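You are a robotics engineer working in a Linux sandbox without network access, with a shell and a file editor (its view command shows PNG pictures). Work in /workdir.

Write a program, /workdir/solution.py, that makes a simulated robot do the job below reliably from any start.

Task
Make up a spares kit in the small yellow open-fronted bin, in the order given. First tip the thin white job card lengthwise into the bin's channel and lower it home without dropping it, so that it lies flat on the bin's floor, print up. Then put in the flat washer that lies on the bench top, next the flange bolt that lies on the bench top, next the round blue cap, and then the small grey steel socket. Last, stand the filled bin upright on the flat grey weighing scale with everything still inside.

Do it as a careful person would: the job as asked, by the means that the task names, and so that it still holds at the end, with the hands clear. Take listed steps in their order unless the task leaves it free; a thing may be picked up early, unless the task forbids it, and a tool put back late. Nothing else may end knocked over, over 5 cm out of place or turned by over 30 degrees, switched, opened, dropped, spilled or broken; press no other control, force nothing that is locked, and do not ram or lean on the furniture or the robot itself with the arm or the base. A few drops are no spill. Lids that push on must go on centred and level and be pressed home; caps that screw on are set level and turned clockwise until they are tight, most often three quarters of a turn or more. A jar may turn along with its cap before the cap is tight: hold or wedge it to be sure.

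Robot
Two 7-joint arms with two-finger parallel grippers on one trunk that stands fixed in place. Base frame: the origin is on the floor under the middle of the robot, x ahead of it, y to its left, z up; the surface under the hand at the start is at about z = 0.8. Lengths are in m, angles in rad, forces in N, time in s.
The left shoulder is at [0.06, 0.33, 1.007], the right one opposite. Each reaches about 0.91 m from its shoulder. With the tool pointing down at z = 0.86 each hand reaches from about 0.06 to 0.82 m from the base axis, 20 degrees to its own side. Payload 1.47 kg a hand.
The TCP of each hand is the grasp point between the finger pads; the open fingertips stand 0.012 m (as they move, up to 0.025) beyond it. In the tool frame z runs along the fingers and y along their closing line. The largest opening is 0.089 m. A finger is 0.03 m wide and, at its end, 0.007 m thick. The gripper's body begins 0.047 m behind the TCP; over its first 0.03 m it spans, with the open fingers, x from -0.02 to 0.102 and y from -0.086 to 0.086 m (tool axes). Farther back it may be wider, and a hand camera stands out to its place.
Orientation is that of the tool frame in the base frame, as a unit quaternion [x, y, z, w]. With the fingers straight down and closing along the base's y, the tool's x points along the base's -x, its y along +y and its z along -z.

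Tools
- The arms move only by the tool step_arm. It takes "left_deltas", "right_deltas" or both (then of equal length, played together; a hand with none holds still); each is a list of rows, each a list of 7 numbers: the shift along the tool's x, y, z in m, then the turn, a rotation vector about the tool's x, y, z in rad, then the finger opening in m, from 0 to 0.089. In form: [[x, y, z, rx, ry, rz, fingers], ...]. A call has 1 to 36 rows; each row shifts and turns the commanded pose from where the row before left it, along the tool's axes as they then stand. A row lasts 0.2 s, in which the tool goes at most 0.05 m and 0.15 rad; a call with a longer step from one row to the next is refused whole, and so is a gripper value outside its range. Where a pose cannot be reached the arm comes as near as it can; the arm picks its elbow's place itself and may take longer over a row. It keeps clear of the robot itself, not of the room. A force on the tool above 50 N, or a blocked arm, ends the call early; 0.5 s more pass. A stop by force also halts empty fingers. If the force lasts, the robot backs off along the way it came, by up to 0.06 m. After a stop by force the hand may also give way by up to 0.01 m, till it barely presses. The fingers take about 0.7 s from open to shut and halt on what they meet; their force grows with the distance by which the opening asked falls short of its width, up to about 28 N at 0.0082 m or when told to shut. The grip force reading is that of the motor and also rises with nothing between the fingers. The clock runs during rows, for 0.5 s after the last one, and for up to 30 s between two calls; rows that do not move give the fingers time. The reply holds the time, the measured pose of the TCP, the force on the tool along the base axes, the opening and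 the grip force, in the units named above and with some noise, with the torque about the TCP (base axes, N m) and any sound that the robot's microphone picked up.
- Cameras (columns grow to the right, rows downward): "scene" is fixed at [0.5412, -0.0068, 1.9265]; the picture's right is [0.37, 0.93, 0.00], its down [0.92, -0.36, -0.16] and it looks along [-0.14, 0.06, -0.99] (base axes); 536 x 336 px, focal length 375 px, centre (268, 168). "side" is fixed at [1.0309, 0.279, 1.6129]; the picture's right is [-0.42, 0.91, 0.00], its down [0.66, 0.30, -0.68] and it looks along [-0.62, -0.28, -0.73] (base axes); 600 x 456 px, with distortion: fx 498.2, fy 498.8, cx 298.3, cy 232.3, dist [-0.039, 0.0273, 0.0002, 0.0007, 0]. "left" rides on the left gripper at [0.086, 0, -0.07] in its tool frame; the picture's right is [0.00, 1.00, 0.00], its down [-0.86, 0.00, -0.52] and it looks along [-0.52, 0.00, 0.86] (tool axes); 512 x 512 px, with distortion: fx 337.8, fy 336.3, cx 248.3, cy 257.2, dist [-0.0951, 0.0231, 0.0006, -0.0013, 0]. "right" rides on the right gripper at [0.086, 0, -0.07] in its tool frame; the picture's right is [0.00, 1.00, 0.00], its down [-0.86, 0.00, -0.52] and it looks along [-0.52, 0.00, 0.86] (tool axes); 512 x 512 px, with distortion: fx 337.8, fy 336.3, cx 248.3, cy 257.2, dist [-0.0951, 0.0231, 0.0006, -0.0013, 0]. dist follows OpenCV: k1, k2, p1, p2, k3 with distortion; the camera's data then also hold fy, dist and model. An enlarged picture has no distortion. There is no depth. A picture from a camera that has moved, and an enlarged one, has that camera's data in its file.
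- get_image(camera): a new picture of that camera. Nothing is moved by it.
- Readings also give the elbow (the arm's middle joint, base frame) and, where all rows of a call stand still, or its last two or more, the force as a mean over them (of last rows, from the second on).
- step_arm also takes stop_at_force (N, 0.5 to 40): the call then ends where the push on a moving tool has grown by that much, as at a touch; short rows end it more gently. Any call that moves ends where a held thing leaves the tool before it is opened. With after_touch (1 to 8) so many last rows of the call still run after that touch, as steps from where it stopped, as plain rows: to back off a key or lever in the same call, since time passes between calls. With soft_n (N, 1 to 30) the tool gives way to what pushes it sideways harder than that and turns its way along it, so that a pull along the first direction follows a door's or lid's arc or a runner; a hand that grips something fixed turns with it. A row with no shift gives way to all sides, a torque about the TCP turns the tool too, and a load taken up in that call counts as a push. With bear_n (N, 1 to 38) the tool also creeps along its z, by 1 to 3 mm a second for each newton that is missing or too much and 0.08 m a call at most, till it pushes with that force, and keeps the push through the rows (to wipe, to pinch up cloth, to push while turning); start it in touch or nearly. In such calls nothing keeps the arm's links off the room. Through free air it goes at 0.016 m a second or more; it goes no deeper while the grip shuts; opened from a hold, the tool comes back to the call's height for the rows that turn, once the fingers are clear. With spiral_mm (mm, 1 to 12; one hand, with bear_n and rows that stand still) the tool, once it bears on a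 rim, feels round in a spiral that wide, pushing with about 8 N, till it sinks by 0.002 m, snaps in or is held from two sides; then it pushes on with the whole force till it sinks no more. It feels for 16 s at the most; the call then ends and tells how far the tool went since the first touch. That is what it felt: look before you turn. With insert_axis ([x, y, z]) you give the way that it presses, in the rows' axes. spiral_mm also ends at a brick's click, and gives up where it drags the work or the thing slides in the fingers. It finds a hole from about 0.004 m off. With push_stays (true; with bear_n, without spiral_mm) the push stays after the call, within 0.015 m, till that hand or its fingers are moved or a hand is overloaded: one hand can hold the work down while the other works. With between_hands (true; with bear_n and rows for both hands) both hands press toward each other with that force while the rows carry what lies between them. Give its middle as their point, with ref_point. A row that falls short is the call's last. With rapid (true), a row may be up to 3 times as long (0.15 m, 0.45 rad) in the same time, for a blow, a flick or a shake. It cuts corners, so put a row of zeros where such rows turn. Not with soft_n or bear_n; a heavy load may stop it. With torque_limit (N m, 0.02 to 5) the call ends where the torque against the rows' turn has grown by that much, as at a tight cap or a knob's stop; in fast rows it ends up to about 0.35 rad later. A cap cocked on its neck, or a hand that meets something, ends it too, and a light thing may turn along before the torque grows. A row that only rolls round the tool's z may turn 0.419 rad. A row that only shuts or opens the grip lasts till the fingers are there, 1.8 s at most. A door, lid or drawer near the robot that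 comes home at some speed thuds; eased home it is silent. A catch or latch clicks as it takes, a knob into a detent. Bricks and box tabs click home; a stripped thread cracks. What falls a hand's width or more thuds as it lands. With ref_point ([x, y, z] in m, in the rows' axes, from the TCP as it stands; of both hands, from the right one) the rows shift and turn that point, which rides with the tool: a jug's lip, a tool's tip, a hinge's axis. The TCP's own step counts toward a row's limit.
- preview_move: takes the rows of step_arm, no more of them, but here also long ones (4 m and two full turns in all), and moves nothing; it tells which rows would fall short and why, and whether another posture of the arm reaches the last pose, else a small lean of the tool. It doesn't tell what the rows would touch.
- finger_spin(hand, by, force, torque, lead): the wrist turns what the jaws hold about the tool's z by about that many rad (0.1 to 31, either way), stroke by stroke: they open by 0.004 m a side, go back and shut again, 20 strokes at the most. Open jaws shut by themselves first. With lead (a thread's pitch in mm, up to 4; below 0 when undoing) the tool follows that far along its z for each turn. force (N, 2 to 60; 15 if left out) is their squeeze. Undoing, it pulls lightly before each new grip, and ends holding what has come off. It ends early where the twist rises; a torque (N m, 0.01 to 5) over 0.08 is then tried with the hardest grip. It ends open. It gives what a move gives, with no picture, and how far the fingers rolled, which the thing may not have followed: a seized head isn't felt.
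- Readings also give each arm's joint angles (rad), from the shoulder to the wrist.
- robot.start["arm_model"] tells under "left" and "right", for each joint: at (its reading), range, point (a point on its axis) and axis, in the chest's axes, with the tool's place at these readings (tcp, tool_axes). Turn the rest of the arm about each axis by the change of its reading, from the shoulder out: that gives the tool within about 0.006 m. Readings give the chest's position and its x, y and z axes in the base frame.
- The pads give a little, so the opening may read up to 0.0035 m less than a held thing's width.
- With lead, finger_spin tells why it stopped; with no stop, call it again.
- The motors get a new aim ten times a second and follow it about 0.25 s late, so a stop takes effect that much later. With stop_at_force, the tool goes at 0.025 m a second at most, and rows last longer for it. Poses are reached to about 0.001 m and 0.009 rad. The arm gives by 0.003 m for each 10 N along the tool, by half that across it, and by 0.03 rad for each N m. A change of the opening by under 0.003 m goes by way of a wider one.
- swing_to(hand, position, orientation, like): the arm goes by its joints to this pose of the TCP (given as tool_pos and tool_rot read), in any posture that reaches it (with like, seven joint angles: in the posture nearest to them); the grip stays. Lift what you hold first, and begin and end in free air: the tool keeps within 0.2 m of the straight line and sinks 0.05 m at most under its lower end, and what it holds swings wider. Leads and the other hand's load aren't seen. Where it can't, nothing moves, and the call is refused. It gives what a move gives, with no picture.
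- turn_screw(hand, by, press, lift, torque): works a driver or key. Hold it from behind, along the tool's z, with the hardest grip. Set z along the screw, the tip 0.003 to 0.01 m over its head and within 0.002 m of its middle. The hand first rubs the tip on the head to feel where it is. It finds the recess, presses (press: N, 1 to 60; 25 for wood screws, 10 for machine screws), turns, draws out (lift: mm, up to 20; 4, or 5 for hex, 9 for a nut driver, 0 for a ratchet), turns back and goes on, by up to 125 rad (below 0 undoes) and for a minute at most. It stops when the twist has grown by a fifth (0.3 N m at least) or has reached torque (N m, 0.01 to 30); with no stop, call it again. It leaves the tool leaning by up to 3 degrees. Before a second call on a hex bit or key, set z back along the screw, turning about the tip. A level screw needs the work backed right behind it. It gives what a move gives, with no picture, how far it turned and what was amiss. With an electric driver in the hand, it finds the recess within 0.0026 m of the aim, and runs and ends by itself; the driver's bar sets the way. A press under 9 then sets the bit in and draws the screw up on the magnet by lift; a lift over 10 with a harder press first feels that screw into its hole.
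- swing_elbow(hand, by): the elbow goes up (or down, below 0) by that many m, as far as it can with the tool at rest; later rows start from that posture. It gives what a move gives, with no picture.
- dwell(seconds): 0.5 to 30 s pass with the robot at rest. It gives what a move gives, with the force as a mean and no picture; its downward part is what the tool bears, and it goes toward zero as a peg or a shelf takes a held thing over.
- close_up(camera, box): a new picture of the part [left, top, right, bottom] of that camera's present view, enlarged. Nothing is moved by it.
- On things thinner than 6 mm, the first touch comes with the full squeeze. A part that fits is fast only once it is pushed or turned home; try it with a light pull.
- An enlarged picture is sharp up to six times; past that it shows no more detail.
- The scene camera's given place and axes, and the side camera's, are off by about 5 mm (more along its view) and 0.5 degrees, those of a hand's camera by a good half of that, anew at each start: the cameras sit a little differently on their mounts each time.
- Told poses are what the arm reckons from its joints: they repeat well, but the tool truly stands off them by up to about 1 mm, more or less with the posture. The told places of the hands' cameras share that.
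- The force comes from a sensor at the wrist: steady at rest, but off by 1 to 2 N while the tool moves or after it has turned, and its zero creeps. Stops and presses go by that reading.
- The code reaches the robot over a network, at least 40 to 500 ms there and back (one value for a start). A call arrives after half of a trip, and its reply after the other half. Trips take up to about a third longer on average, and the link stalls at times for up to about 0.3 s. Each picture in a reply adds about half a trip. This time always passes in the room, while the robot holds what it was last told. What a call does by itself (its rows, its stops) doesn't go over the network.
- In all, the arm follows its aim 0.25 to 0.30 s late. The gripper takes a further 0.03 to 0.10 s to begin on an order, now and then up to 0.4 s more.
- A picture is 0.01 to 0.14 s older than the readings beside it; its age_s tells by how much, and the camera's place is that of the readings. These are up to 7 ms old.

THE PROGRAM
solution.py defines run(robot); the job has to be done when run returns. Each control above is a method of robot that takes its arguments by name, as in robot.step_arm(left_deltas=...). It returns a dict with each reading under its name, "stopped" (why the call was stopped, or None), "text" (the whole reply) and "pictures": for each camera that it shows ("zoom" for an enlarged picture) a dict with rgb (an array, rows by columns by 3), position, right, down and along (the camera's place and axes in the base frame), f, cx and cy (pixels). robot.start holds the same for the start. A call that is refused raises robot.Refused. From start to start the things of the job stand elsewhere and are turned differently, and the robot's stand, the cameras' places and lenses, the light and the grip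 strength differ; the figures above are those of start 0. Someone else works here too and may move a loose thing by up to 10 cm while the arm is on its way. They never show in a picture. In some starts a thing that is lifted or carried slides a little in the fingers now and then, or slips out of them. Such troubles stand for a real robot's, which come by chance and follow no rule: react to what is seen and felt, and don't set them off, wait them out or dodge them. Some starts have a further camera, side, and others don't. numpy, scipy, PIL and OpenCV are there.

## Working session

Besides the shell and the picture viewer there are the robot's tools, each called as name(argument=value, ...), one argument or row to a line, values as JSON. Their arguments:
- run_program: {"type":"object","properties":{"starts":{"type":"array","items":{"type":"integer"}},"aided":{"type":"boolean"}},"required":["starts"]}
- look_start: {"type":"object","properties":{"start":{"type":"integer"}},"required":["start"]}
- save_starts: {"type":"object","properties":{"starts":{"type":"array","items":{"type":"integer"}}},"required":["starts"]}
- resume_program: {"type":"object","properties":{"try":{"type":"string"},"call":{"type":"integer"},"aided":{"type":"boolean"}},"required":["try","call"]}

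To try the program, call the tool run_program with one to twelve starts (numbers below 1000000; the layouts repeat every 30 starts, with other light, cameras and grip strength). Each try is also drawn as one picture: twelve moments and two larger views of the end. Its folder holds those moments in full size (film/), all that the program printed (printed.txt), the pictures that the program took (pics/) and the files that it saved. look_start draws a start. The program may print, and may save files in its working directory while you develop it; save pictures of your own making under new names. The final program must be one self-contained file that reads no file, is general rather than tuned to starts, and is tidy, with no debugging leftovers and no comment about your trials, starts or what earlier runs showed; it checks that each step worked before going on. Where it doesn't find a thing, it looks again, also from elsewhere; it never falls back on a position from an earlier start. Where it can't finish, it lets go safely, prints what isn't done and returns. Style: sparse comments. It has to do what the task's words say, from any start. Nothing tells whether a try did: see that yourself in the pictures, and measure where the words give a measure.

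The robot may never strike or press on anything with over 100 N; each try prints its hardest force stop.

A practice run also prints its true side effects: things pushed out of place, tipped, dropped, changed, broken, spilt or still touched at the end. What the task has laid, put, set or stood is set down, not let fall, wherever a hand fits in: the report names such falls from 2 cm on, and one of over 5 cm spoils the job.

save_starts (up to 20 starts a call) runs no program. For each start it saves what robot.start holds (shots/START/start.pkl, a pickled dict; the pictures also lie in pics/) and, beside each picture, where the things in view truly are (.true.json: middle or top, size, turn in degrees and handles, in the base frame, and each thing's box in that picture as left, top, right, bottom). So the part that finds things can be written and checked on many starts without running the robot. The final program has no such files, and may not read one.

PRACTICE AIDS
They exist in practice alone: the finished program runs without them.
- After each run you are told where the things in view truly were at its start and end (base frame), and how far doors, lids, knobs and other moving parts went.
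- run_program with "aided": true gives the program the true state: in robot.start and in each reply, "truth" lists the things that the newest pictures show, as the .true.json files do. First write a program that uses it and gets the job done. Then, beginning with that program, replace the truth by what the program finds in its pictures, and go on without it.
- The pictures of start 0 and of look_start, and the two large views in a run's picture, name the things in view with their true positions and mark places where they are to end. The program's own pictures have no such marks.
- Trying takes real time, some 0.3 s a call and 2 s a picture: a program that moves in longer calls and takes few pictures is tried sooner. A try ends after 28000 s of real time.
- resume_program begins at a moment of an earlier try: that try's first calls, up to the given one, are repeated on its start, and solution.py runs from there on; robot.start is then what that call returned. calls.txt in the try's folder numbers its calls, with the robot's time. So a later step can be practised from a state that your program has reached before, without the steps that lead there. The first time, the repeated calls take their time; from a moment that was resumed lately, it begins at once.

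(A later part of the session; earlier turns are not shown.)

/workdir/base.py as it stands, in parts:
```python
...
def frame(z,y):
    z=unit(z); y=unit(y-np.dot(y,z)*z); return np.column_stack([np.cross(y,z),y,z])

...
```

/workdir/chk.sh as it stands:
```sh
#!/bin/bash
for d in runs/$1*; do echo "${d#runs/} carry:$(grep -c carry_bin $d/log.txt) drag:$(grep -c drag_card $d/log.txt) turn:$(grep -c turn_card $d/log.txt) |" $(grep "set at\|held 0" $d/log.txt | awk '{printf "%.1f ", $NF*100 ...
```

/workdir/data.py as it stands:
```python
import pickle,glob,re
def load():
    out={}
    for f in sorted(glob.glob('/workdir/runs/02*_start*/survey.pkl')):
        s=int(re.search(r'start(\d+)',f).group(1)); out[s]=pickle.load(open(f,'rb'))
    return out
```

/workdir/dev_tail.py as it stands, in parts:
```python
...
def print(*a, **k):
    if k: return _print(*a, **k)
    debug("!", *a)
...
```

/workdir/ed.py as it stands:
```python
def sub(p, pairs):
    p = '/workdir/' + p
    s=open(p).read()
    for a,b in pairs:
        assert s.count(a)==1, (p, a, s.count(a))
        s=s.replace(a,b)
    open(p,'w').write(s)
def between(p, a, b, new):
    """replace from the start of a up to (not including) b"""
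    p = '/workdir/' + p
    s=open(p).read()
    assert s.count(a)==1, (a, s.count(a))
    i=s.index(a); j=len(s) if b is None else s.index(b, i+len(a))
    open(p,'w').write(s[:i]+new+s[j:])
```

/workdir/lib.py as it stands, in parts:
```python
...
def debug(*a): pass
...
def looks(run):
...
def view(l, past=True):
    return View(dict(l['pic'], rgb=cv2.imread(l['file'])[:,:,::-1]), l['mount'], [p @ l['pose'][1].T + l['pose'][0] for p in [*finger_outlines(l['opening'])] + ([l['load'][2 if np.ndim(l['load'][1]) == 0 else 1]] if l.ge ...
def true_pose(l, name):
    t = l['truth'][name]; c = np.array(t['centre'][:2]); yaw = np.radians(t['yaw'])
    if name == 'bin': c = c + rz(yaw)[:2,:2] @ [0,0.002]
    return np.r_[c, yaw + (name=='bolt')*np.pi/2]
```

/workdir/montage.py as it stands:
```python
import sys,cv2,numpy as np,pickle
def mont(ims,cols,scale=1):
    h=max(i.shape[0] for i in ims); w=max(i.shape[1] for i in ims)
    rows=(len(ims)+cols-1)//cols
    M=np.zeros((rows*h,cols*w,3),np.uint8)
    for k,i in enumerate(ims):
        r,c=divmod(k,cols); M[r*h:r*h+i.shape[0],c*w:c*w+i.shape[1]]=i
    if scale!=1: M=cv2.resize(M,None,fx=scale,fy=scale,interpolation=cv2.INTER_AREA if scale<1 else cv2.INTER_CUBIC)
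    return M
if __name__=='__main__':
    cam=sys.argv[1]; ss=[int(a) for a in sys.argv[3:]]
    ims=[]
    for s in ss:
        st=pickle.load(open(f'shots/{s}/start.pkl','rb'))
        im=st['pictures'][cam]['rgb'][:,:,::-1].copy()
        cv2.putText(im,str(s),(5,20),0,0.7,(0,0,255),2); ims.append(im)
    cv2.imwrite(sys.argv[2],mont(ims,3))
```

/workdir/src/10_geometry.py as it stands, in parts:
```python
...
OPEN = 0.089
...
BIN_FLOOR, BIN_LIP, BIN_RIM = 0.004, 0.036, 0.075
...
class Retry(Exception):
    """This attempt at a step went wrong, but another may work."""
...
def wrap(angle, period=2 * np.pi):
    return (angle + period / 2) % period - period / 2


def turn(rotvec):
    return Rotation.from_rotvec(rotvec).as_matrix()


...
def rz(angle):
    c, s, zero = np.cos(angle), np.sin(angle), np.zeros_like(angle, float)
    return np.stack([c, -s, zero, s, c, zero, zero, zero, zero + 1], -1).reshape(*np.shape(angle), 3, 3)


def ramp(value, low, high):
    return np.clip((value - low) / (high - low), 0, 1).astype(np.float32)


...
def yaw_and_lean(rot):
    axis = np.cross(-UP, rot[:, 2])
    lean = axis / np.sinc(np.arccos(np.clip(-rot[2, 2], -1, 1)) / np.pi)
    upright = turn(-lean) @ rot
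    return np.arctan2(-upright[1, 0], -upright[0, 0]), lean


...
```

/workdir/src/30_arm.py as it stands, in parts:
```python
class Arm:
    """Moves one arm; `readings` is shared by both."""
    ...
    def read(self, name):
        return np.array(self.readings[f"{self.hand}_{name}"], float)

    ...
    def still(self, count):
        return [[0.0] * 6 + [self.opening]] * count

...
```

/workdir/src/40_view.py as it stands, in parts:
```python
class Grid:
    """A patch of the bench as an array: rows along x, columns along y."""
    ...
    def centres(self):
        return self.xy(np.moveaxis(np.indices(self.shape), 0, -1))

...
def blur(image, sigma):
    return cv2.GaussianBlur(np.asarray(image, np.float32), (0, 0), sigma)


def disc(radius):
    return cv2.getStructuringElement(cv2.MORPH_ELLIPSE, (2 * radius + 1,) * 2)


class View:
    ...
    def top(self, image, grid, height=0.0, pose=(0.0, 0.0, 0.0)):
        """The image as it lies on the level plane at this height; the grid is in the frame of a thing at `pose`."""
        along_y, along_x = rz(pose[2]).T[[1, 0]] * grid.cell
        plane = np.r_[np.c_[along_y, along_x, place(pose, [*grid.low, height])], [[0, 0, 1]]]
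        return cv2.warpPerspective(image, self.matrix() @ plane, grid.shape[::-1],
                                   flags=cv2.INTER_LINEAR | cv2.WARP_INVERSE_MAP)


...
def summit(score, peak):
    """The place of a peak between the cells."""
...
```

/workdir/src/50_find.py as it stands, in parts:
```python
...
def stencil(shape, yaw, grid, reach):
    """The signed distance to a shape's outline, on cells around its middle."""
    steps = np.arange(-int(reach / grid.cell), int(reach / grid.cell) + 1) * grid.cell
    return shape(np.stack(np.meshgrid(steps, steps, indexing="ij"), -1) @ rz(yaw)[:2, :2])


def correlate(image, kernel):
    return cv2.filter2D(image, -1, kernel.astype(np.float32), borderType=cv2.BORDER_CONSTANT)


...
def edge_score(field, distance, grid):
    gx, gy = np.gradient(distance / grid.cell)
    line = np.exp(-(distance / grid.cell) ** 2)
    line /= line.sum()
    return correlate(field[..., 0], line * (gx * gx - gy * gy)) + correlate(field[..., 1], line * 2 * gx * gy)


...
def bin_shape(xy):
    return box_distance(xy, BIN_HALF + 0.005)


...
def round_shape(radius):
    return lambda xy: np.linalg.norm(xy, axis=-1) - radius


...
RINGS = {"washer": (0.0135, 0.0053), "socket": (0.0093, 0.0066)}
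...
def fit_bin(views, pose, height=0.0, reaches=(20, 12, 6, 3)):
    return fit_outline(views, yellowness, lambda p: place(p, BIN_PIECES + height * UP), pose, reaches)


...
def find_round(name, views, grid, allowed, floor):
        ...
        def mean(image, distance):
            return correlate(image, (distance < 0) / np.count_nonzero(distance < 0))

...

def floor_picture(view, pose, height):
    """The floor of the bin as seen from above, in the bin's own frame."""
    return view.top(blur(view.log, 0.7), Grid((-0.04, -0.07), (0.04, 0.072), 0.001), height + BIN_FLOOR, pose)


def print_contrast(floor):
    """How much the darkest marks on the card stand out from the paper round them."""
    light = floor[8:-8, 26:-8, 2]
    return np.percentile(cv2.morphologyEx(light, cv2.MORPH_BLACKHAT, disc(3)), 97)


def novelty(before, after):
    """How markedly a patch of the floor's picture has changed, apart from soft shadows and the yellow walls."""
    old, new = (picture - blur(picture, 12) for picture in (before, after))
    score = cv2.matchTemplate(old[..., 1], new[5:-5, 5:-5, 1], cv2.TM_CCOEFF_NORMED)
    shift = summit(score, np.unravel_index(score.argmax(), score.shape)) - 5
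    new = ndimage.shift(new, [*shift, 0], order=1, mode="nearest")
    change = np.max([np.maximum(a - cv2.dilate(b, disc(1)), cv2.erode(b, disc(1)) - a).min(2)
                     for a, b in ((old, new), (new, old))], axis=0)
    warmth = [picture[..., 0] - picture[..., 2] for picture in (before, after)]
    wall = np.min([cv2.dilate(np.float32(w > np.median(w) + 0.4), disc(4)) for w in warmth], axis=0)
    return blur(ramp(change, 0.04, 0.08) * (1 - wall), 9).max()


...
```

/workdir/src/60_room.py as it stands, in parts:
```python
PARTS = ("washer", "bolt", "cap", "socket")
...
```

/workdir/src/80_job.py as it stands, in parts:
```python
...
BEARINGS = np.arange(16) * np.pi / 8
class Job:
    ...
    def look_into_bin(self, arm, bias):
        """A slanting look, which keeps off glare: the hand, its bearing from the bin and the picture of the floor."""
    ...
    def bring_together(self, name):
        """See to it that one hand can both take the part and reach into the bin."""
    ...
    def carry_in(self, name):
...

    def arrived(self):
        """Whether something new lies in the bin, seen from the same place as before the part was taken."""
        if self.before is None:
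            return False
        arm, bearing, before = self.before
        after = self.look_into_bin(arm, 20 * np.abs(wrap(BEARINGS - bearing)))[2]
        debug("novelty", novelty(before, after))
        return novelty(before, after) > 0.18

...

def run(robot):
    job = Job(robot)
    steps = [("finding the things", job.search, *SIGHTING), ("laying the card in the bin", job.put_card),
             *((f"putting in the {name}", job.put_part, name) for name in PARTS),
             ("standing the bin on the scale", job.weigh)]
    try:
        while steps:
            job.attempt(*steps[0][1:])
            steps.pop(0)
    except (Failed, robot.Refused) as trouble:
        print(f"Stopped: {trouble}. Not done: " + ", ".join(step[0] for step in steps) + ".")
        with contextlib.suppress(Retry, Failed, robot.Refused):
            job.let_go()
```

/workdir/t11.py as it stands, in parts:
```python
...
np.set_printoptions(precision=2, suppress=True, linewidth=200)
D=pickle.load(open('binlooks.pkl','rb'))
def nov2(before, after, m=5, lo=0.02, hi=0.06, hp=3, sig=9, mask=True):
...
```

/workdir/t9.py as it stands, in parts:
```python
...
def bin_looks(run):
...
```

run_program(
  starts=[105,36,109,110,111,112],
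  aided=true,
)

```text
start 105: the program ran to its end; ended at 595 s after 304 calls; force stops 0; side effects: none; picture: runs/036_start105/film.png
truly, at the start (base frame, m): job card middle [0.467, 0.125, 0.8], turned 47.0 degrees; small bolt bin top [0.624, 0.013, 0.804], turned -5.0 degrees; washer middle [0.581, 0.165, 0.801], turned 109.0 degrees; flange bolt middle [0.452, -0.063, 0.808], turned -98.0 degrees; new breather cap middle [0.642, 0.161, 0.808], turned -98.0 degrees; socket middle [0.544, 0.248, 0.814], turned 61.0 degrees; small bolt bin middle [0.624, 0.011, 0.837], turned -5.0 degrees; bench scale middle [0.524, -0.351, 0.809], turned -72.0 degrees
truly, at the end (base frame, m): job card middle [0.538, -0.35, 0.822], turned 5.0 degrees; small bolt bin top [0.527, -0.351, 0.822], turned -85.0 degrees; washer middle [0.487, -0.334, 0.823], turned -145.0 degrees; flange bolt middle [0.543, -0.362, 0.83], turned -175.0 degrees; new breather cap middle [0.492, -0.372, 0.83], turned -110.0 degrees; socket middle [0.52, -0.329, 0.836], turned -133.0 degrees; small bolt bin middle [0.525, -0.351, 0.855], turned -85.0 degrees; bench scale middle [0.524, -0.351, 0.809], turned -72.0 degrees; bench scale tare button middle [0.46, -0.43, 0.819], slid to -0.0 (shut 0.0, open 0.002)
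truly, parts that move: bench scale tare button slides from 0 (shut) to 2 (open) mm: -0 at the start, -0 to -0 on the way, -0 at the end; nutrunner trigger slides from 0 (shut) to 4 (open) mm: -0 at the start, -0 to -0 on the way, -0 at the end; left bench drawer slides from 0 (shut) to 380 (open) mm: 0 at the start, 0 to 0 on the way, 0 at the end

start 36: the program ran to its end; ended at 599 s after 324 calls; force stops 0; side effects: none; picture: runs/036_start36/film.png
truly, at the start (base frame, m): job card middle [0.637, 0.413, 0.8], turned -2.0 degrees; small bolt bin top [0.653, 0.13, 0.804], turned 71.0 degrees; washer middle [0.466, 0.07, 0.801], turned -103.0 degrees; flange bolt middle [0.43, 0.254, 0.808], turned -8.0 degrees; new breather cap middle [0.681, 0.232, 0.808], turned 69.0 degrees; socket middle [0.729, 0.535, 0.814], turned -158.0 degrees; small bolt bin middle [0.655, 0.129, 0.837], turned 71.0 degrees; bench scale middle [0.498, -0.268, 0.809], turned -15.0 degrees
truly, at the end (base frame, m): job card middle [0.493, -0.279, 0.822], turned -117.0 degrees; small bolt bin top [0.498, -0.269, 0.822], turned 153.0 degrees; washer middle [0.533, -0.246, 0.823], turned 33.0 degrees; flange bolt middle [0.48, -0.276, 0.83], turned 63.0 degrees; new breather cap middle [0.497, -0.229, 0.83], turned -33.0 degrees; socket middle [0.52, -0.274, 0.836], turned 153.0 degrees; small bolt bin middle [0.499, -0.267, 0.855], turned 153.0 degrees; bench scale middle [0.498, -0.268, 0.809], turned -15.0 degrees
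truly, parts that move: bench scale tare button slides from 0 (shut) to 2 (open) mm: -0 at the start, -0 to -0 on the way, -0 at the end; left bench drawer slides from 0 (shut) to 380 (open) mm: 0 at the start, 0 to 0 on the way, 0 at the end
[266] ! Trying again: the fingers missed the socket.

start 109: the program ran to its end; ended at 479 s after 269 calls; force stops 0; side effects: none; picture: runs/036_start109/film.png
truly, at the start (base frame, m): job card middle [0.405, 0.049, 0.8], turned -165.0 degrees; small bolt bin top [0.547, -0.074, 0.804], turned -174.0 degrees; washer middle [0.516, 0.132, 0.801], turned 51.0 degrees; flange bolt middle [0.374, -0.236, 0.808], turned 165.0 degrees; new breather cap middle [0.475, 0.282, 0.808], turned 34.0 degrees; socket middle [0.526, 0.069, 0.814], turned -74.0 degrees; small bolt bin middle [0.547, -0.072, 0.837], turned -174.0 degrees; bench scale middle [0.532, -0.313, 0.809], turned 4.0 degrees
truly, at the end (base frame, m): job card middle [0.535, -0.298, 0.822], turned -99.0 degrees; small bolt bin top [0.532, -0.309, 0.822], turned -9.0 degrees; washer middle [0.505, -0.343, 0.823], turned -69.0 degrees; flange bolt middle [0.547, -0.298, 0.83], turned -100.0 degrees; new breather cap middle [0.545, -0.347, 0.83], turned 172.0 degrees; socket middle [0.506, -0.31, 0.836], turned 111.0 degrees; small bolt bin middle [0.532, -0.311, 0.855], turned -9.0 degrees; bench scale middle [0.532, -0.313, 0.809], turned 4.0 degrees
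truly, parts that move: bench scale tare button slides from 0 (shut) to 2 (open) mm: -0 at the start, -0 to -0 on the way, -0 at the end; nutrunner trigger slides from 0 (shut) to 4 (open) mm: -0 at the start, -0 to -0 on the way, -0 at the end; left bench drawer slides from 0 (shut) to 380 (open) mm: 0 at the start, 0 to 0 on the way, 0 at the end

start 110: the program ran to its end; ended at 638 s after 328 calls; force stops 0; side effects: none; picture: runs/036_start110/film.png
truly, at the start (base frame, m): job card middle [0.584, 0.301, 0.8], turned 80.0 degrees; small bolt bin top [0.58, 0.0, 0.804], turned 180.0 degrees; washer middle [0.618, -0.142, 0.801], turned -77.0 degrees; flange bolt middle [0.491, 0.113, 0.808], turned -87.0 degrees; new breather cap middle [0.58, 0.207, 0.808], turned 19.0 degrees; socket middle [0.663, 0.101, 0.814], turned -19.0 degrees; small bolt bin middle [0.58, 0.002, 0.837], turned 180.0 degrees; bench scale middle [0.436, -0.373, 0.809], turned -45.0 degrees; bench scale tare button middle [0.414, -0.473, 0.819], slid to -0.0 (shut 0.0, open 0.002)
truly, at the end (base frame, m): job card middle [0.426, -0.38, 0.822], turned -149.0 degrees; small bolt bin top [0.435, -0.374, 0.822], turned 121.0 degrees; washer middle [0.477, -0.371, 0.823], turned -119.0 degrees; flange bolt middle [0.416, -0.369, 0.83], turned 31.0 degrees; new breather cap middle [0.455, -0.338, 0.83], turned 66.0 degrees; socket middle [0.448, -0.39, 0.836], turned 61.0 degrees; small bolt bin middle [0.437, -0.373, 0.855], turned 121.0 degrees; bench scale middle [0.436, -0.373, 0.809], turned -45.0 degrees; bench scale tare button middle [0.414, -0.473, 0.819], slid to -0.0 (shut 0.0, open 0.002)
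truly, parts that move: bench scale tare button slides from 0 (shut) to 2 (open) mm: -0 at the start, -0 to -0 on the way, -0 at the end; nutrunner trigger slides from 0 (shut) to 4 (open) mm: -0 at the start, -0 to -0 on the way, -0 at the end; left bench drawer slides from 0 (shut) to 380 (open) mm: 0 at the start, 0 to 0 on the way, 0 at the end

start 111: the program ran to its end; ended at 513 s after 284 calls; force stops 0; side effects: none; picture: runs/036_start111/film.png
truly, at the start (base frame, m): job card middle [0.488, 0.501, 0.8], turned -158.0 degrees; small bolt bin top [0.507, 0.156, 0.804], turned 42.0 degrees; washer middle [0.457, 0.354, 0.801], turned -39.0 degrees; flange bolt middle [0.359, 0.102, 0.808], turned -134.0 degrees; new breather cap middle [0.34, 0.214, 0.808], turned -131.0 degrees; socket middle [0.649, 0.383, 0.814], turned 26.0 degrees; small bolt bin middle [0.508, 0.155, 0.837], turned 42.0 degrees; bench scale middle [0.401, -0.092, 0.809], turned -42.0 degrees; bench scale tare button middle [0.384, -0.193, 0.819], slid to -0.0 (shut 0.0, open 0.002)
truly, at the end (base frame, m): job card middle [0.393, -0.098, 0.822], turned 35.0 degrees; small bolt bin top [0.4, -0.093, 0.822], turned 125.0 degrees; washer middle [0.441, -0.091, 0.823], turned -57.0 degrees; flange bolt middle [0.381, -0.09, 0.83], turned 36.0 degrees; new breather cap middle [0.417, -0.056, 0.83], turned -109.0 degrees; socket middle [0.415, -0.11, 0.836], turned 4.0 degrees; small bolt bin middle [0.402, -0.091, 0.855], turned 125.0 degrees; bench scale middle [0.401, -0.092, 0.809], turned -42.0 degrees
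truly, parts that move: bench scale tare button slides from 0 (shut) to 2 (open) mm: -0 at the start, -0 to -0 on the way, -0 at the end; nutrunner trigger slides from 0 (shut) to 4 (open) mm: -0 at the start, -0 to -0 on the way, -0 at the end; left bench drawer slides from 0 (shut) to 380 (open) mm: 0 at the start, 0 to 0 on the way, 0 at the end
[167] ! Trying again: the washer can't be seen in the bin.

start 112: the program ran to its end; ended at 460 s after 246 calls; force stops 0; side effects: none; picture: runs/036_start112/film.png
truly, at the start (base frame, m): job card middle [0.42, 0.377, 0.8], turned 158.0 degrees; small bolt bin top [0.549, 0.063, 0.804], turned 177.0 degrees; washer middle [0.402, -0.06, 0.801], turned 162.0 degrees; flange bolt middle [0.413, 0.194, 0.808], turned -175.0 degrees; new breather cap middle [0.681, 0.301, 0.808], turned 71.0 degrees; socket middle [0.637, 0.303, 0.814], turned -142.0 degrees; small bolt bin middle [0.549, 0.065, 0.837], turned 177.0 degrees; bench scale middle [0.476, -0.215, 0.809], turned 98.0 degrees; bench scale tare button middle [0.554, -0.149, 0.819], slid to -0.0 (shut 0.0, open 0.002); left bench drawer middle [0.544, 0.3, 0.675], slid to 0.0 (shut 0.0, open 0.38)
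truly, at the end (base frame, m): job card middle [0.548, 0.05, 0.804], turned 87.0 degrees; small bolt bin top [0.549, 0.06, 0.804], turned 177.0 degrees; washer middle [0.569, 0.095, 0.805], turned 177.0 degrees; flange bolt middle [0.413, 0.194, 0.808], turned -175.0 degrees; new breather cap middle [0.681, 0.301, 0.808], turned 71.0 degrees; socket middle [0.637, 0.303, 0.814], turned -142.0 degrees; small bolt bin middle [0.549, 0.062, 0.837], turned 177.0 degrees; bench scale middle [0.476, -0.215, 0.809], turned 98.0 degrees
truly, parts that move: bench scale tare button slides from 0 (shut) to 2 (open) mm: -0 at the start, -0 to -0 on the way, -0 at the end; left bench drawer slides from 0 (shut) to 380 (open) mm: 0 at the start, 0 to 0 on the way, 0 at the end
[139] ! Trying again: the washer can't be seen in the bin.
[246] ! Stopped: can't find the washer. Not done: putting in the washer, putting in the bolt, putting in the cap, putting in the socket, standing the bin on the scale.
```

```bash
cd /workdir && ./chk.sh 036; cat > t10.py <<'EOF'
from t9 import *
def im(f): return cv2.resize(np.clip(np.exp(f)-12,0,255).astype(np.uint8)[:,:,::-1], None, fx=2, fy=2, interpolation=cv2.INTER_CUBIC)
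ims=[]
import pickle
D=pickle.load(open('binlooks.pkl','rb'))
for run in sys.argv[1:]:
    D[run]=bin_looks(run)
    for b in D[run][:3]:
        i=im(b[4]); cv2.putText(i,f"{run[9:]}:{b[0]}",(3,12),0,0.45,(0,0,255),1); ims.append(i)
    while len(ims)%3: ims.append(ims[-1]*0)
pickle.dump(D,open('binlooks.pkl','wb'))
cv2.imwrite('v/a.png', mont(ims,3,1.0))
EOF
python3 t10.py 036_start{112,111,110,109,105,36}
```

```text
036_start105 carry:2 drag:1 turn:1 | 25.9 0.3 10.1 1.3 26.9 0.4 18.7 0.9 | nov 0.59 0.68 0.56 0.44 | (16 0.35 s1.00) (77 0.03 s0.84)
# [246] spot bin  NO [ 0.592 -0.047 -0.08 ] 0.59 err [-3 -3] 0d
# [271] spot bin  NO [ 0.591 -0.046 -0.081] 0.58 err [-4 -2] 0d
036_start109 carry:2 drag:1 turn:1 | 26.1 1.7 9.9 1.5 27.3 0.3 17.1 0.9 | nov 0.33 0.76 0.42 0.56 | (16 0.35 s1.00) (76 0.02 s1.00)
036_start110 carry:2 drag:3 turn:2 | 26.0 0.5 10.1 0.7 27.2 0.8 17.1 0.8 | nov 0.62 0.77 0.51 0.56 | (18 0.34 s1.00) (75 -0.01 s0.95)
# [52] spot card  NO [0.542 0.357 1.368] 0.05 err [-13 -63] 0d
036_start111 carry:1 drag:2 turn:1 | 25.9 0.1 10.1 0.2 27.1 0.5 16.8 -0.4 | nov 0.12 0.23 0.64 0.53 0.68 | (18 0.34 s1.00) (76 0.02 s0.90)
036_start112 carry:0 drag:1 turn:1 | 26.0 -0.2 | nov 0.14 0.13 | (18 0.33 s1.00) (75 -0.02 s0.98)
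# [177] spot washer far NO [0.69  0.162 0.   ] 0.25 err [121  67]
# [212] spot washer far NO [0.69  0.161 0.   ] 0.28 err [121  66]
# [246] spot washer far NO [0.707 0.131 0.   ] 0.3 err [138  36]
036_start36 carry:2 drag:3 turn:0 | 26.1 0.5 9.9 0.3 27.1 -0.4 19.1 -2.2 8.9 16.8 0.0 | nov 0.49 0.78 0.27 0.54 | (19 0.33 s0.99) (76 0.01 s0.99)
# [270] spot socket  NO [0.672 0.501 0.   ] 0.07 err [83 43]
```

View /workdir/v/a.png

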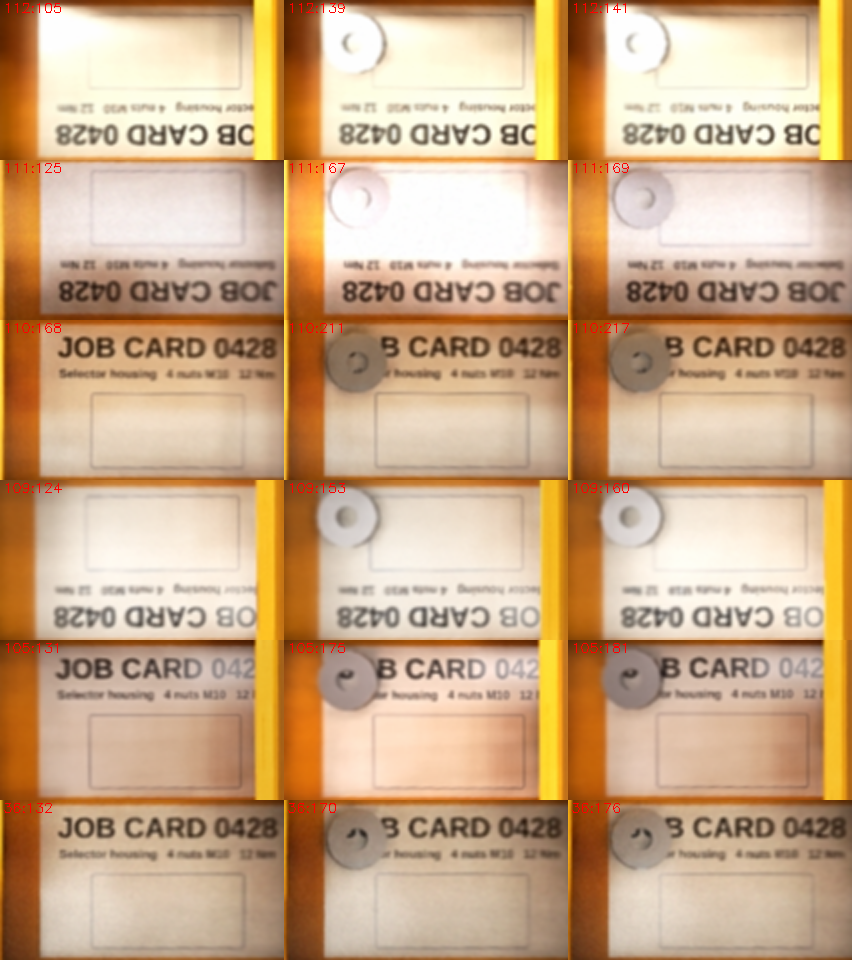

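```bash
cd /workdir && cat > t12.py <<'EOF'
from lib import *
import sys, pickle
np.set_printoptions(precision=2, suppress=True, linewidth=200)
def bin_views(run):
    for l in looks(run):
        pos, rot = l['pose']
        yaw, lean = yaw_and_lean(rot)
        if 'bin' in l['truth'] and abs(np.linalg.norm(lean) - 0.1) < 0.02 and not l['load']:
            v = view(l); pose, share = fit_bin([v], true_pose(l, 'bin'))
            inside = [n for n in PARTS if n in l['truth'] and bin_shape((np.array(l['truth'][n]['centre'][:2]) - pose[:2]) @ rz(pose[2])[:2,:2]) < 0]
            yield v, pose, inside
for run in sys.argv[1:]:
    out = []
    for v, pose, inside in bin_views(run):
        grid = Grid(pose[:2]-0.11, pose[:2]+0.11, 0.0006)
        allowed = np.float32(bin_shape((grid.centres()-pose[:2]) @ rz(pose[2])[:2,:2]) < -0.012)
        s = [find_round(n, [v], grid, allowed, BIN_FLOOR)[1] for n in ("washer","cap","socket")]
        out.append(f"{len(inside)}:" + "/".join(f"{x:.2f}" for x in s))
    print(run, *out)
EOF
python3 t12.py 036_start{112,111,110,109,105,36} 035_start{105,36,58,89,107,108}
```

```text
036_start112 0:0.44/0.00/0.39 1:0.52/0.00/0.40 1:0.46/0.00/0.42
036_start111 0:0.45/0.00/0.42 1:0.47/0.00/0.42 1:0.45/0.00/0.42 1:0.45/0.00/0.43 2:0.45/0.00/0.40 2:0.46/0.00/0.43 3:0.55/0.85/0.40 3:0.55/0.85/0.44 4:0.59/0.85/0.67
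036_start110 0:0.49/0.00/0.40 1:0.52/0.00/0.44 1:0.51/0.00/0.45 2:0.47/0.00/0.46 2:0.88/0.00/0.45 3:0.89/0.86/0.47 3:0.85/0.86/0.43 4:0.78/0.86/0.87
036_start109 0:0.44/0.00/0.41 1:0.83/0.00/0.45 1:0.84/0.00/0.44 2:0.84/0.00/0.44 2:0.84/0.00/0.43 3:0.86/0.88/0.47 3:0.85/0.88/0.45 4:0.78/0.88/0.71
036_start105 0:0.46/0.00/0.43 1:0.63/0.00/0.41 1:0.68/0.00/0.41 2:0.63/0.00/0.43 2:0.65/0.00/0.45 3:0.63/0.85/0.43 3:0.66/0.86/0.43 3:0.62/0.86/0.43 4:0.61/0.86/0.64 4:0.63/0.86/0.62
036_start36 0:0.48/0.00/0.39 1:0.44/0.00/0.39 1:0.45/0.00/0.40 2:0.46/0.00/0.43 2:0.47/0.00/0.42 3:0.63/0.87/0.46 3:0.88/0.61/0.47 3:0.63/0.86/0.42 4:0.60/0.87/0.64
035_start105 0:0.45/0.00/0.40 0:0.48/0.00/0.43 0:0.46/0.00/0.43 0:0.49/0.00/0.44 0:0.46/0.00/0.42 0:0.49/0.00/0.44 0:0.48/0.00/0.42 0:0.47/0.00/0.41
035_start36 0:0.50/0.00/0.41 0:0.43/0.00/0.40 0:0.43/0.00/0.40 1:0.83/0.00/0.41 1:0.84/0.00/0.42 2:0.83/0.00/0.46 2:0.82/0.00/0.43 2:0.44/0.00/0.41 3:0.63/0.86/0.45 3:0.81/0.62/0.46 4:0.76/0.58/0.78
035_start58 0:0.47/0.00/0.43 1:0.65/0.00/0.41 1:0.65/0.00/0.42 2:0.61/0.00/0.45 2:0.65/0.00/0.47 3:0.68/0.86/0.43 3:0.68/0.86/0.45 4:0.72/0.86/0.56
035_start89 0:0.50/0.00/0.39 1:0.75/0.00/0.45 1:0.77/0.00/0.41 2:0.75/0.00/0.45 2:0.76/0.00/0.44 3:0.76/0.85/0.45 3:0.76/0.86/0.46 3:0.71/0.86/0.41 4:0.62/0.86/0.60
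035_start107 0:0.48/0.00/0.39 1:0.66/0.00/0.40 1:0.66/0.00/0.39 2:0.64/0.00/0.38 2:0.65/0.00/0.39 3:0.71/0.87/0.41 3:0.63/0.87/0.44 4:0.67/0.87/0.56
035_start108 0:0.50/0.00/0.48 1:0.54/0.00/0.47 1:0.53/0.00/0.50 2:0.52/0.00/0.48 2:0.58/0.00/0.46 3:0.62/0.91/0.47 3:0.62/0.91/0.45 4:0.63/0.91/0.77
```

```bash
cd /workdir && cat > t11.py <<'EOF'
from lib import *
import pickle
np.set_printoptions(precision=2, suppress=True, linewidth=200)
D=pickle.load(open('binlooks.pkl','rb'))
G=Grid((0,0),(1,1),0.001)
def nov2(before, after, lo=0.04, hi=0.08, hp=12, red=np.min, band=0.0015, tol=1, sig=9):
    old, new = (picture - blur(picture, hp) for picture in (before, after))
    score = cv2.matchTemplate(old[..., 1], new[5:-5, 5:-5, 1], cv2.TM_CCOEFF_NORMED)
    shift = summit(score, np.unravel_index(score.argmax(), score.shape)) - 5
    new = ndimage.shift(new, [*shift, 0], order=1, mode="nearest")
    change = np.max([red(np.maximum(a - cv2.dilate(b, disc(tol)), cv2.erode(b, disc(tol)) - a), axis=2)
                     for a, b in ((old, new), (new, old))], axis=0)
    warmth = [picture[..., 0] - picture[..., 2] for picture in (before, after)]
    wall = np.min([cv2.dilate(np.float32(w > np.median(w) + 0.4), disc(4)) for w in warmth], axis=0)
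    c = ramp(change, lo, hi) * (1 - wall)
    k = np.abs(stencil(round_shape(0.0135), 0, G, 0.018)) < band
    # ring on the difference
    d = new - old
    gx, gy = (cv2.Sobel(d, cv2.CV_32F, 1 - i, i, scale=0.125) for i in (1, 0))
    field = np.stack([(gx * gx - gy * gy).mean(2), 2 * (gx * gy).mean(2)], 2) / ((gx * gx + gy * gy).mean(2) + 0.012 ** 2)[..., None]
    rim, hole = (edge_score(field, stencil(round_shape(r), 0, G, 0.018), G) for r in RINGS["washer"])
    return blur(c, sig).max(), correlate(c, k / k.sum()).max(), (0.65*rim+0.35*hole).max(), rim.max()
for kw in (dict(), dict(red=np.mean), dict(red=np.mean, lo=0.02, hi=0.05), dict(red=np.mean, lo=0.02, hi=0.05, hp=4), dict(red=np.max, lo=0.02, hi=0.05, hp=4)):
    neg, pos = [], {1:[],2:[],3:[],4:[]}
    for run,B in D.items():
        for a, b in itertools.combinations(B, 2):
            if abs(wrap(a[2]-b[2])) < 0.1 and a[1] == b[1]:
                if len(a[3]) == len(b[3]): neg.append((len(a[3]),*nov2(a[4], b[4], **kw)))
                elif len(a[3]) + 1 == len(b[3]): pos[len(b[3])].append(nov2(a[4], b[4], **kw))
    neg=np.array(neg)
    print(kw)
    for k,n in enumerate(("gauss","band","ring","rim")):
        print('  ',n,'neg0', np.sort(neg[neg[:,0]==0,k+1])[::-1][:3], 'neg', np.sort(neg[:,k+1])[::-1][:3], 'washer', np.sort(np.array(pos[1])[:,k])[:5], *[np.sort(np.array(pos[i])[:,k])[:2] for i in (2,3,4)])
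EOF
python3 t11.py
```

```text
{}
   gauss neg0 [0.07 0.05 0.05] neg [0.12 0.1  0.09] washer [0.12 0.13 0.14 0.22 0.23] [0.63 0.64] [0.27 0.27] [0.43 0.43]
   band neg0 [0.09 0.08 0.08] neg [0.17 0.14 0.14] washer [0.21 0.31 0.31 0.36 0.38] [0.66 0.67] [0.45 0.46] [0.44 0.46]
   ring neg0 [0.31 0.28 0.28] neg [0.36 0.32 0.31] washer [0.37 0.39 0.4  0.41 0.42] [0.17 0.2 ] [0.38 0.39] [0.29 0.31]
   rim neg0 [0.31 0.31 0.29] neg [0.34 0.31 0.31] washer [0.47 0.48 0.48 0.5  0.5 ] [0.24 0.24] [0.55 0.56] [0.3 0.3]
{'red': <function mean at 0x7f34d47b3230>}
   gauss neg0 [0.21 0.21 0.21] neg [0.21 0.21 0.21] washer [0.16 0.17 0.18 0.26 0.27] [0.72 0.72] [0.88 0.88] [0.51 0.51]
   band neg0 [0.22 0.21 0.21] neg [0.22 0.21 0.21] washer [0.29 0.34 0.35 0.42 0.44] [0.76 0.76] [0.96 0.96] [0.53 0.55]
   ring neg0 [0.31 0.28 0.28] neg [0.36 0.32 0.31] washer [0.37 0.39 0.4  0.41 0.42] [0.17 0.2 ] [0.38 0.39] [0.29 0.31]
   rim neg0 [0.31 0.31 0.29] neg [0.34 0.31 0.31] washer [0.47 0.48 0.48 0.5  0.5 ] [0.24 0.24] [0.55 0.56] [0.3 0.3]
{'red': <function mean at 0x7f34d47b3230>, 'lo': 0.02, 'hi': 0.05}
   gauss neg0 [0.38 0.36 0.35] neg [0.5  0.48 0.38] washer [0.26 0.32 0.41 0.42 0.46] [0.84 0.84] [0.92 0.92] [0.6 0.6]
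   band neg0 [0.4  0.38 0.38] neg [0.45 0.45 0.4 ] washer [0.4  0.41 0.51 0.6  0.6 ] [0.87 0.87] [0.98 0.98] [0.64 0.65]
   ring neg0 [0.31 0.28 0.28] neg [0.36 0.32 0.31] washer [0.37 0.39 0.4  0.41 0.42] [0.17 0.2 ] [0.38 0.39] [0.29 0.31]
   rim neg0 [0.31 0.31 0.29] neg [0.34 0.31 0.31] washer [0.47 0.48 0.48 0.5  0.5 ] [0.24 0.24] [0.55 0.56] [0.3 0.3]
{'red': <function mean at 0x7f34d47b3230>, 'lo': 0.02, 'hi': 0.05, 'hp': 4}
   gauss neg0 [0.11 0.1  0.09] neg [0.28 0.19 0.19] washer [0.21 0.25 0.27 0.29 0.32] [0.59 0.6 ] [0.59 0.6 ] [0.52 0.52]
   band neg0 [0.16 0.13 0.13] neg [0.28 0.26 0.23] washer [0.26 0.34 0.37 0.45 0.47] [0.62 0.63] [0.91 0.92] [0.47 0.49]
   ring neg0 [0.3  0.26 0.25] neg [0.33 0.33 0.3 ] washer [0.36 0.37 0.38 0.38 0.38] [0.18 0.19] [0.39 0.41] [0.26 0.26]
   rim neg0 [0.3  0.29 0.29] neg [0.31 0.3  0.3 ] washer [0.45 0.46 0.47 0.47 0.49] [0.2  0.22] [0.53 0.54] [0.3 0.3]
{'red': <function max at 0x7f34d47bc0f0>, 'lo': 0.02, 'hi': 0.05, 'hp': 4}
   gauss neg0 [0.17 0.16 0.14] neg [0.36 0.28 0.27] washer [0.28 0.32 0.35 0.4  0.46] [0.66 0.66] [0.7 0.7] [0.56 0.58]
   band neg0 [0.24 0.21 0.19] neg [0.34 0.33 0.33] washer [0.34 0.42 0.53 0.54 0.55] [0.69 0.71] [0.98 0.99] [0.52 0.53]
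   ring neg0 [0.3  0.26 0.25] neg [0.33 0.33 0.3 ] washer [0.36 0.37 0.38 0.38 0.38] [0.18 0.19] [0.39 0.41] [0.26 0.26]
   rim neg0 [0.3  0.29 0.29] neg [0.31 0.3  0.3 ] washer [0.45 0.46 0.47 0.47 0.49] [0.2  0.22] [0.53 0.54] [0.3 0.3]
```

```bash
cd /workdir && cat > e2.py <<'EOF'
from ed import *
between('src/50_find.py', "def floor_picture(", "def print_contrast", '''FLOOR_GRID = Grid((-0.04, -0.07), (0.04, 0.072), 0.001)


def floor_picture(view, pose, height):
    """The floor of the bin as seen from above, in the bin's own frame."""
    return view.top(blur(view.log, 0.7), FLOOR_GRID, height + BIN_FLOOR, pose)


''')
sub('src/50_find.py', [('''    """How markedly a patch of the floor's picture has changed, apart from soft shadows and the yellow walls."""''',
'''    """The largest share of a washer-sized ring on the floor that has changed, soft shadows and yellow walls aside."""'''),
("    return blur(ramp(change, 0.04, 0.08) * (1 - wall), 9).max()\n",
"    ring = np.abs(stencil(round_shape(RINGS[\"washer\"][0]), 0, FLOOR_GRID, 0.018)) < 0.0015\n    return correlate(ramp(change, 0.04, 0.08) * (1 - wall), ring / ring.sum()).max()\n")])
between('src/80_job.py', "    def arrived(self", "def run(robot)", '''    def arrived(self, name, felt=False):
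        """Whether something new lies in the bin; a part that was felt to touch the floor needs less proof."""
        if self.before is None:
            return False
        arm, bearing, before = self.before
        after = self.look_into_bin(arm, 20 * np.abs(wrap(BEARINGS - bearing)))[2]
        debug("novelty", novelty(before, after))
        return novelty(before, after) > (0.16 if name == "washer" else 0.3) * (0.6 if felt else 1.0)

    def put_part(self, name):
        if name in self.bench.poses or not self.arrived(name):
            self.bring_together(name)
            self.carry_in(name)
            if not self.arrived(name, felt=True):
                raise Retry(f"the {name} can't be seen in the bin")
        self.before = None


''')
EOF
python3 e2.py; awk 'length>120' src/*.py
cat > inj.py <<'EOF'

# dev only: lets the load go once, unknown to the program
_send0 = Arm.send
def _send(self, rows, **o):
    when = self.load and PLAN.get(self.load.name)
    if when:
        pos, rot = self.pose(); d = np.zeros(3); r = rot
        for row in rows: d += r @ row[:3]; r = r @ turn(row[3:6])
        k = None
        if when == "lift" and d[2] > 0.04: k = 1
        if when == "mid" and np.linalg.norm(d[:2]) > 0.04: k = max(len(rows) // 2 - 2, 0)
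        if when == "hover" and "stop_at_force" in o: k = 0
        if k is not None:
            del PLAN[self.load.name]
            wide = min(float(self.read("grip_width")) + 0.012, OPEN)
            debug("INJECT", self.load.name, when)
            if when == "hover":
                rows, o = [[0.0] * 6 + [wide]] * 3 + self.still(5), {}
            else:
                rows = [list(r) for r in rows[:k + 2]]
                for r in rows[k:]: r[6] = wide
                rows += [[0.0] * 6 + [wide]] * 2 + self.still(5)
    return _send0(self, rows, **o)
Arm.send = _send
EOF
(echo 'PLAN = dict(washer="mid", bolt="hover", cap="lift", socket="mid")'; cat inj.py) > x4.py; ./build.sh x4.py
```

```text
(no output)
```

run_program(
  starts=[112,111,113,114],
  aided=true,
)

```text
start 112: the program ran to its end; ended at 783 s after 421 calls; force stops 0; side effects: none; picture: runs/037_start112/film.png
truly, at the start (base frame, m): job card middle [0.42, 0.377, 0.8], turned 158.0 degrees; small bolt bin top [0.549, 0.063, 0.804], turned 177.0 degrees; washer middle [0.402, -0.06, 0.801], turned 162.0 degrees; flange bolt middle [0.413, 0.194, 0.808], turned -175.0 degrees; new breather cap middle [0.681, 0.301, 0.808], turned 71.0 degrees; socket middle [0.637, 0.303, 0.814], turned -142.0 degrees; small bolt bin middle [0.549, 0.065, 0.837], turned 177.0 degrees; bench scale middle [0.476, -0.215, 0.809], turned 98.0 degrees; bench scale tare button middle [0.554, -0.149, 0.819], slid to -0.0 (shut 0.0, open 0.002); left bench drawer middle [0.544, 0.3, 0.675], slid to 0.0 (shut 0.0, open 0.38)
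truly, at the end (base frame, m): job card middle [0.488, -0.218, 0.822], turned 175.0 degrees; small bolt bin top [0.478, -0.217, 0.822], turned -95.0 degrees; washer middle [0.442, -0.195, 0.823], turned 25.0 degrees; flange bolt middle [0.491, -0.23, 0.83], turned 175.0 degrees; new breather cap middle [0.443, -0.235, 0.83], turned 165.0 degrees; socket middle [0.476, -0.197, 0.836], turned 127.0 degrees; small bolt bin middle [0.476, -0.217, 0.855], turned -95.0 degrees; bench scale middle [0.476, -0.215, 0.809], turned 98.0 degrees
truly, parts that move: bench scale tare button slides from 0 (shut) to 2 (open) mm: -0 at the start, -0 to -0 on the way, -0 at the end; left bench drawer slides from 0 (shut) to 380 (open) mm: 0 at the start, 0 to 0 on the way, 0 at the end
[126] ! Trying again: the washer slipped out of the fingers.
[223] ! Trying again: the bolt slipped out of the fingers.
[242] ! Trying again: the cap slipped out of the fingers.
[327] ! Trying again: the socket slipped out of the fingers.

start 111: the program ran to its end; ended at 858 s after 477 calls; force stops 10, the hardest at 76 N; side effects: pack a tipped; pack a was pushed out of place; pack a came off; nutrunner is still touched; pack a was dropped, not set down; picture: runs/037_start111/film.png
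truly, at the start (base frame, m): job card middle [0.488, 0.501, 0.8], turned -158.0 degrees; small bolt bin top [0.507, 0.156, 0.804], turned 42.0 degrees; washer middle [0.457, 0.354, 0.801], turned -39.0 degrees; flange bolt middle [0.359, 0.102, 0.808], turned -134.0 degrees; new breather cap middle [0.34, 0.214, 0.808], turned -131.0 degrees; socket middle [0.649, 0.383, 0.814], turned 26.0 degrees; small bolt bin middle [0.508, 0.155, 0.837], turned 42.0 degrees; bench scale middle [0.401, -0.092, 0.809], turned -42.0 degrees; bench scale tare button middle [0.384, -0.193, 0.819], slid to -0.0 (shut 0.0, open 0.002)
truly, at the end (base frame, m): job card middle [0.527, 0.103, 0.804], turned -62.0 degrees; small bolt bin top [0.535, 0.096, 0.804], turned 27.0 degrees; washer middle [0.534, 0.054, 0.805], turned -93.0 degrees; flange bolt middle [0.528, 0.115, 0.812], turned -61.0 degrees; new breather cap middle [0.569, 0.073, 0.812], turned -112.0 degrees; socket middle [0.662, 0.194, 0.808], turned 47.0 degrees; small bolt bin middle [0.536, 0.095, 0.837], turned 27.0 degrees; bench scale middle [0.401, -0.092, 0.809], turned -42.0 degrees; cordless pulse nutrunner middle [0.717, -0.468, 0.98], turned -108.0 degrees; nutrunner trigger middle [0.692, -0.462, 1.003], slid to -0.0 (shut 0.0, open 0.004); main battery pack middle [0.678, -0.37, 0.824], turned -6.0 degrees; air valve middle [0.976, -0.55, 0.926], turned to 0.0 degrees (shut 0.0, open 90.0); bench mains switch middle [0.905, -0.635, 0.905], turned to 0.0 degrees (shut 0.0, open 90.0); ink pad middle [0.77, -0.203, 0.808], turned -90.0 degrees; test clamp middle [0.846, -0.72, 0.991], turned to 88.0 degrees (shut 0.0, open 88.0); rubber stamp middle [0.63, -0.178, 0.839], turned -90.0 degrees
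truly, parts that move: bench scale tare button slides from 0 (shut) to 2 (open) mm: -0 at the start, -0 to -0 on the way, -0 at the end; nutrunner trigger slides from 0 (shut) to 4 (open) mm: -0 at the start, -0 to -0 on the way, -0 at the end; left bench drawer slides from 0 (shut) to 380 (open) mm: 0 at the start, 0 to 0 on the way, 0 at the end; bench mains switch turns from 0 (shut) to 90 (open) degrees: 0 at the start, 0 to 0 on the way, 0 at the end; test clamp turns from 0 (shut) to 88 (open) degrees: 88 at the start, 88 to 88 on the way, 88 at the end; air valve turns from 0 (shut) to 90 (open) degrees: 0 at the start, 0 to 0 on the way, 0 at the end
[155] ! Trying again: the washer slipped out of the fingers.
[274] ! Trying again: the bolt slipped out of the fingers.
[291] ! Trying again: the cap slipped out of the fingers.
[377] ! Trying again: the socket slipped out of the fingers.
[432] ! Trying again: the right hand can't get where it should.
[442] ! Trying again: the socket isn't where it was.
[454] ! Trying again: something is in the hand's way.
[458] REFUSED swing_to it found no way there; nothing moved
[459] ! Trying again: the right hand can't get where it should.
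[462] REFUSED swing_to it found no way there; nothing moved
[463] ! Trying again: the right hand can't get where it should.
[466] REFUSED swing_to it found no way there; nothing moved
[467] ! Trying again: the right hand can't get where it should.
[469] REFUSED swing_to it found no way there; nothing moved
[471] REFUSED swing_to it found no way there; nothing moved
[472] ! Stopped: the right hand can't get where it should. Not done: putting in the socket, standing the bin on the scale.

start 113: the program ran to its end; ended at 888 s after 444 calls; force stops 21, the hardest at 80 N; side effects: nutrunner is still touched; pack a is still touched; picture: runs/037_start113/film.png
truly, at the start (base frame, m): job card middle [0.357, 0.356, 0.8], turned -98.0 degrees; small bolt bin top [0.506, 0.024, 0.804], turned -17.0 degrees; washer middle [0.401, 0.001, 0.801], turned 171.0 degrees; flange bolt middle [0.365, 0.139, 0.808], turned -1.0 degrees; new breather cap middle [0.34, 0.062, 0.808], turned 163.0 degrees; socket middle [0.449, 0.3, 0.814], turned 113.0 degrees; small bolt bin middle [0.505, 0.022, 0.837], turned -17.0 degrees; bench scale middle [0.349, -0.242, 0.809], turned -50.0 degrees; rubber stamp middle [0.548, -0.3, 0.839], turned -90.0 degrees; bench scale tare button middle [0.319, -0.339, 0.819], slid to -0.0 (shut 0.0, open 0.002); sponge middle [0.65, 0.0, 0.816]
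truly, at the end (base frame, m): job card middle [0.542, 0.155, 0.804], turned -107.0 degrees; small bolt bin top [0.538, 0.145, 0.804], turned -17.0 degrees; washer middle [0.51, 0.116, 0.805], turned -17.0 degrees; flange bolt middle [0.552, 0.165, 0.812], turned -95.0 degrees; new breather cap middle [0.55, 0.105, 0.812], turned -33.0 degrees; socket middle [0.334, 0.307, 0.808], turned 45.0 degrees; small bolt bin middle [0.537, 0.143, 0.837], turned -17.0 degrees; bench scale middle [0.349, -0.242, 0.809], turned -50.0 degrees; cordless pulse nutrunner middle [0.679, -0.46, 0.98], turned -60.0 degrees; nutrunner trigger middle [0.659, -0.473, 1.006], slid to -0.0 (shut 0.0, open 0.004); nutrunner socket middle [0.665, -0.46, 0.836], turned to 24.5 degrees (shut 0.0, open 360.0); ink pad middle [0.688, -0.325, 0.808], turned -90.0 degrees; rubber stamp middle [0.548, -0.3, 0.839], turned -90.0 degrees; spare battery pack middle [0.778, -0.22, 0.829], turned -82.0 degrees; bench scale tare button middle [0.319, -0.339, 0.819], slid to -0.0 (shut 0.0, open 0.002)
truly, parts that move: bench scale tare button slides from 0 (shut) to 2 (open) mm: -0 at the start, -0 to -0 on the way, -0 at the end; nutrunner trigger slides from 0 (shut) to 4 (open) mm: -0 at the start, -0 to -0 on the way, -0 at the end; left bench drawer slides from 0 (shut) to 380 (open) mm: 0 at the start, 0 to 0 on the way, 0 at the end; nutrunner socket turns from 0 (shut) to 360 (open) degrees: 24.5 at the start, 24.5 to 24.5 on the way, 24.5 at the end
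[167] ! Trying again: the washer slipped out of the fingers.
[283] ! Trying again: the bolt slipped out of the fingers.
[300] ! Trying again: the cap slipped out of the fingers.
[383] ! Trying again: the socket slipped out of the fingers.
[426] ! Trying again: the right hand can't get where it should.
[429] ! Trying again: the right hand can't get where it should.
[432] ! Trying again: the right hand can't get where it should.
[435] ! Trying again: the right hand can't get where it should.
[438] ! Trying again: the right hand can't get where it should.
[441] ! Trying again: the right hand can't get where it should.
[444] ! Stopped: the right hand can't get where it should. Not done: putting in the socket, standing the bin on the scale.

start 114: the program ran to its end; ended at 1068 s after 510 calls; force stops 0; side effects: none; picture: runs/037_start114/film.png
truly, at the start (base frame, m): job card middle [0.416, 0.36, 0.8], turned -77.0 degrees; small bolt bin top [0.513, 0.2, 0.804], turned -110.0 degrees; washer middle [0.38, 0.102, 0.801], turned -165.0 degrees; flange bolt middle [0.346, 0.05, 0.808], turned -92.0 degrees; new breather cap middle [0.507, 0.094, 0.808], turned -94.0 degrees; socket middle [0.58, 0.379, 0.814], turned -30.0 degrees; small bolt bin middle [0.511, 0.201, 0.837], turned -110.0 degrees; bench scale middle [0.47, -0.207, 0.809], turned -7.0 degrees; rubber stamp middle [0.63, -0.149, 0.839], turned -90.0 degrees; bench scale tare button middle [0.515, -0.299, 0.819], slid to -0.0 (shut 0.0, open 0.002); sponge middle [0.7, 0.0, 0.816]
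truly, at the end (base frame, m): 
truly, parts that move: bench scale tare button slides from 0 (shut) to 2 (open) mm: -0 at the start, -0 to -0 on the way, -0 at the end; nutrunner trigger slides from 0 (shut) to 4 (open) mm: -0 at the start, -0 to -0 on the way, -0 at the end; left bench drawer slides from 0 (shut) to 380 (open) mm: 0 at the start, 0 to 0 on the way, 0 at the end
[98] ! Trying again: the bin isn't where it was.
[181] ! Trying again: the washer slipped out of the fingers.
[278] ! Trying again: the bolt slipped out of the fingers.
[297] ! Trying again: the cap slipped out of the fingers.
[378] ! Trying again: the socket slipped out of the fingers.
[430] ! Trying again: the fingers missed the socket.
[443] ! Trying again: the fingers missed the socket.
[456] ! Trying again: the fingers missed the socket.
[470] ! Trying again: the fingers missed the socket.
[483] ! Trying again: the fingers missed the socket.
[496] ! Trying again: the fingers missed the socket.
[509] ! Stopped: the fingers missed the socket. Not done: putting in the socket, standing the bin on the scale.
```

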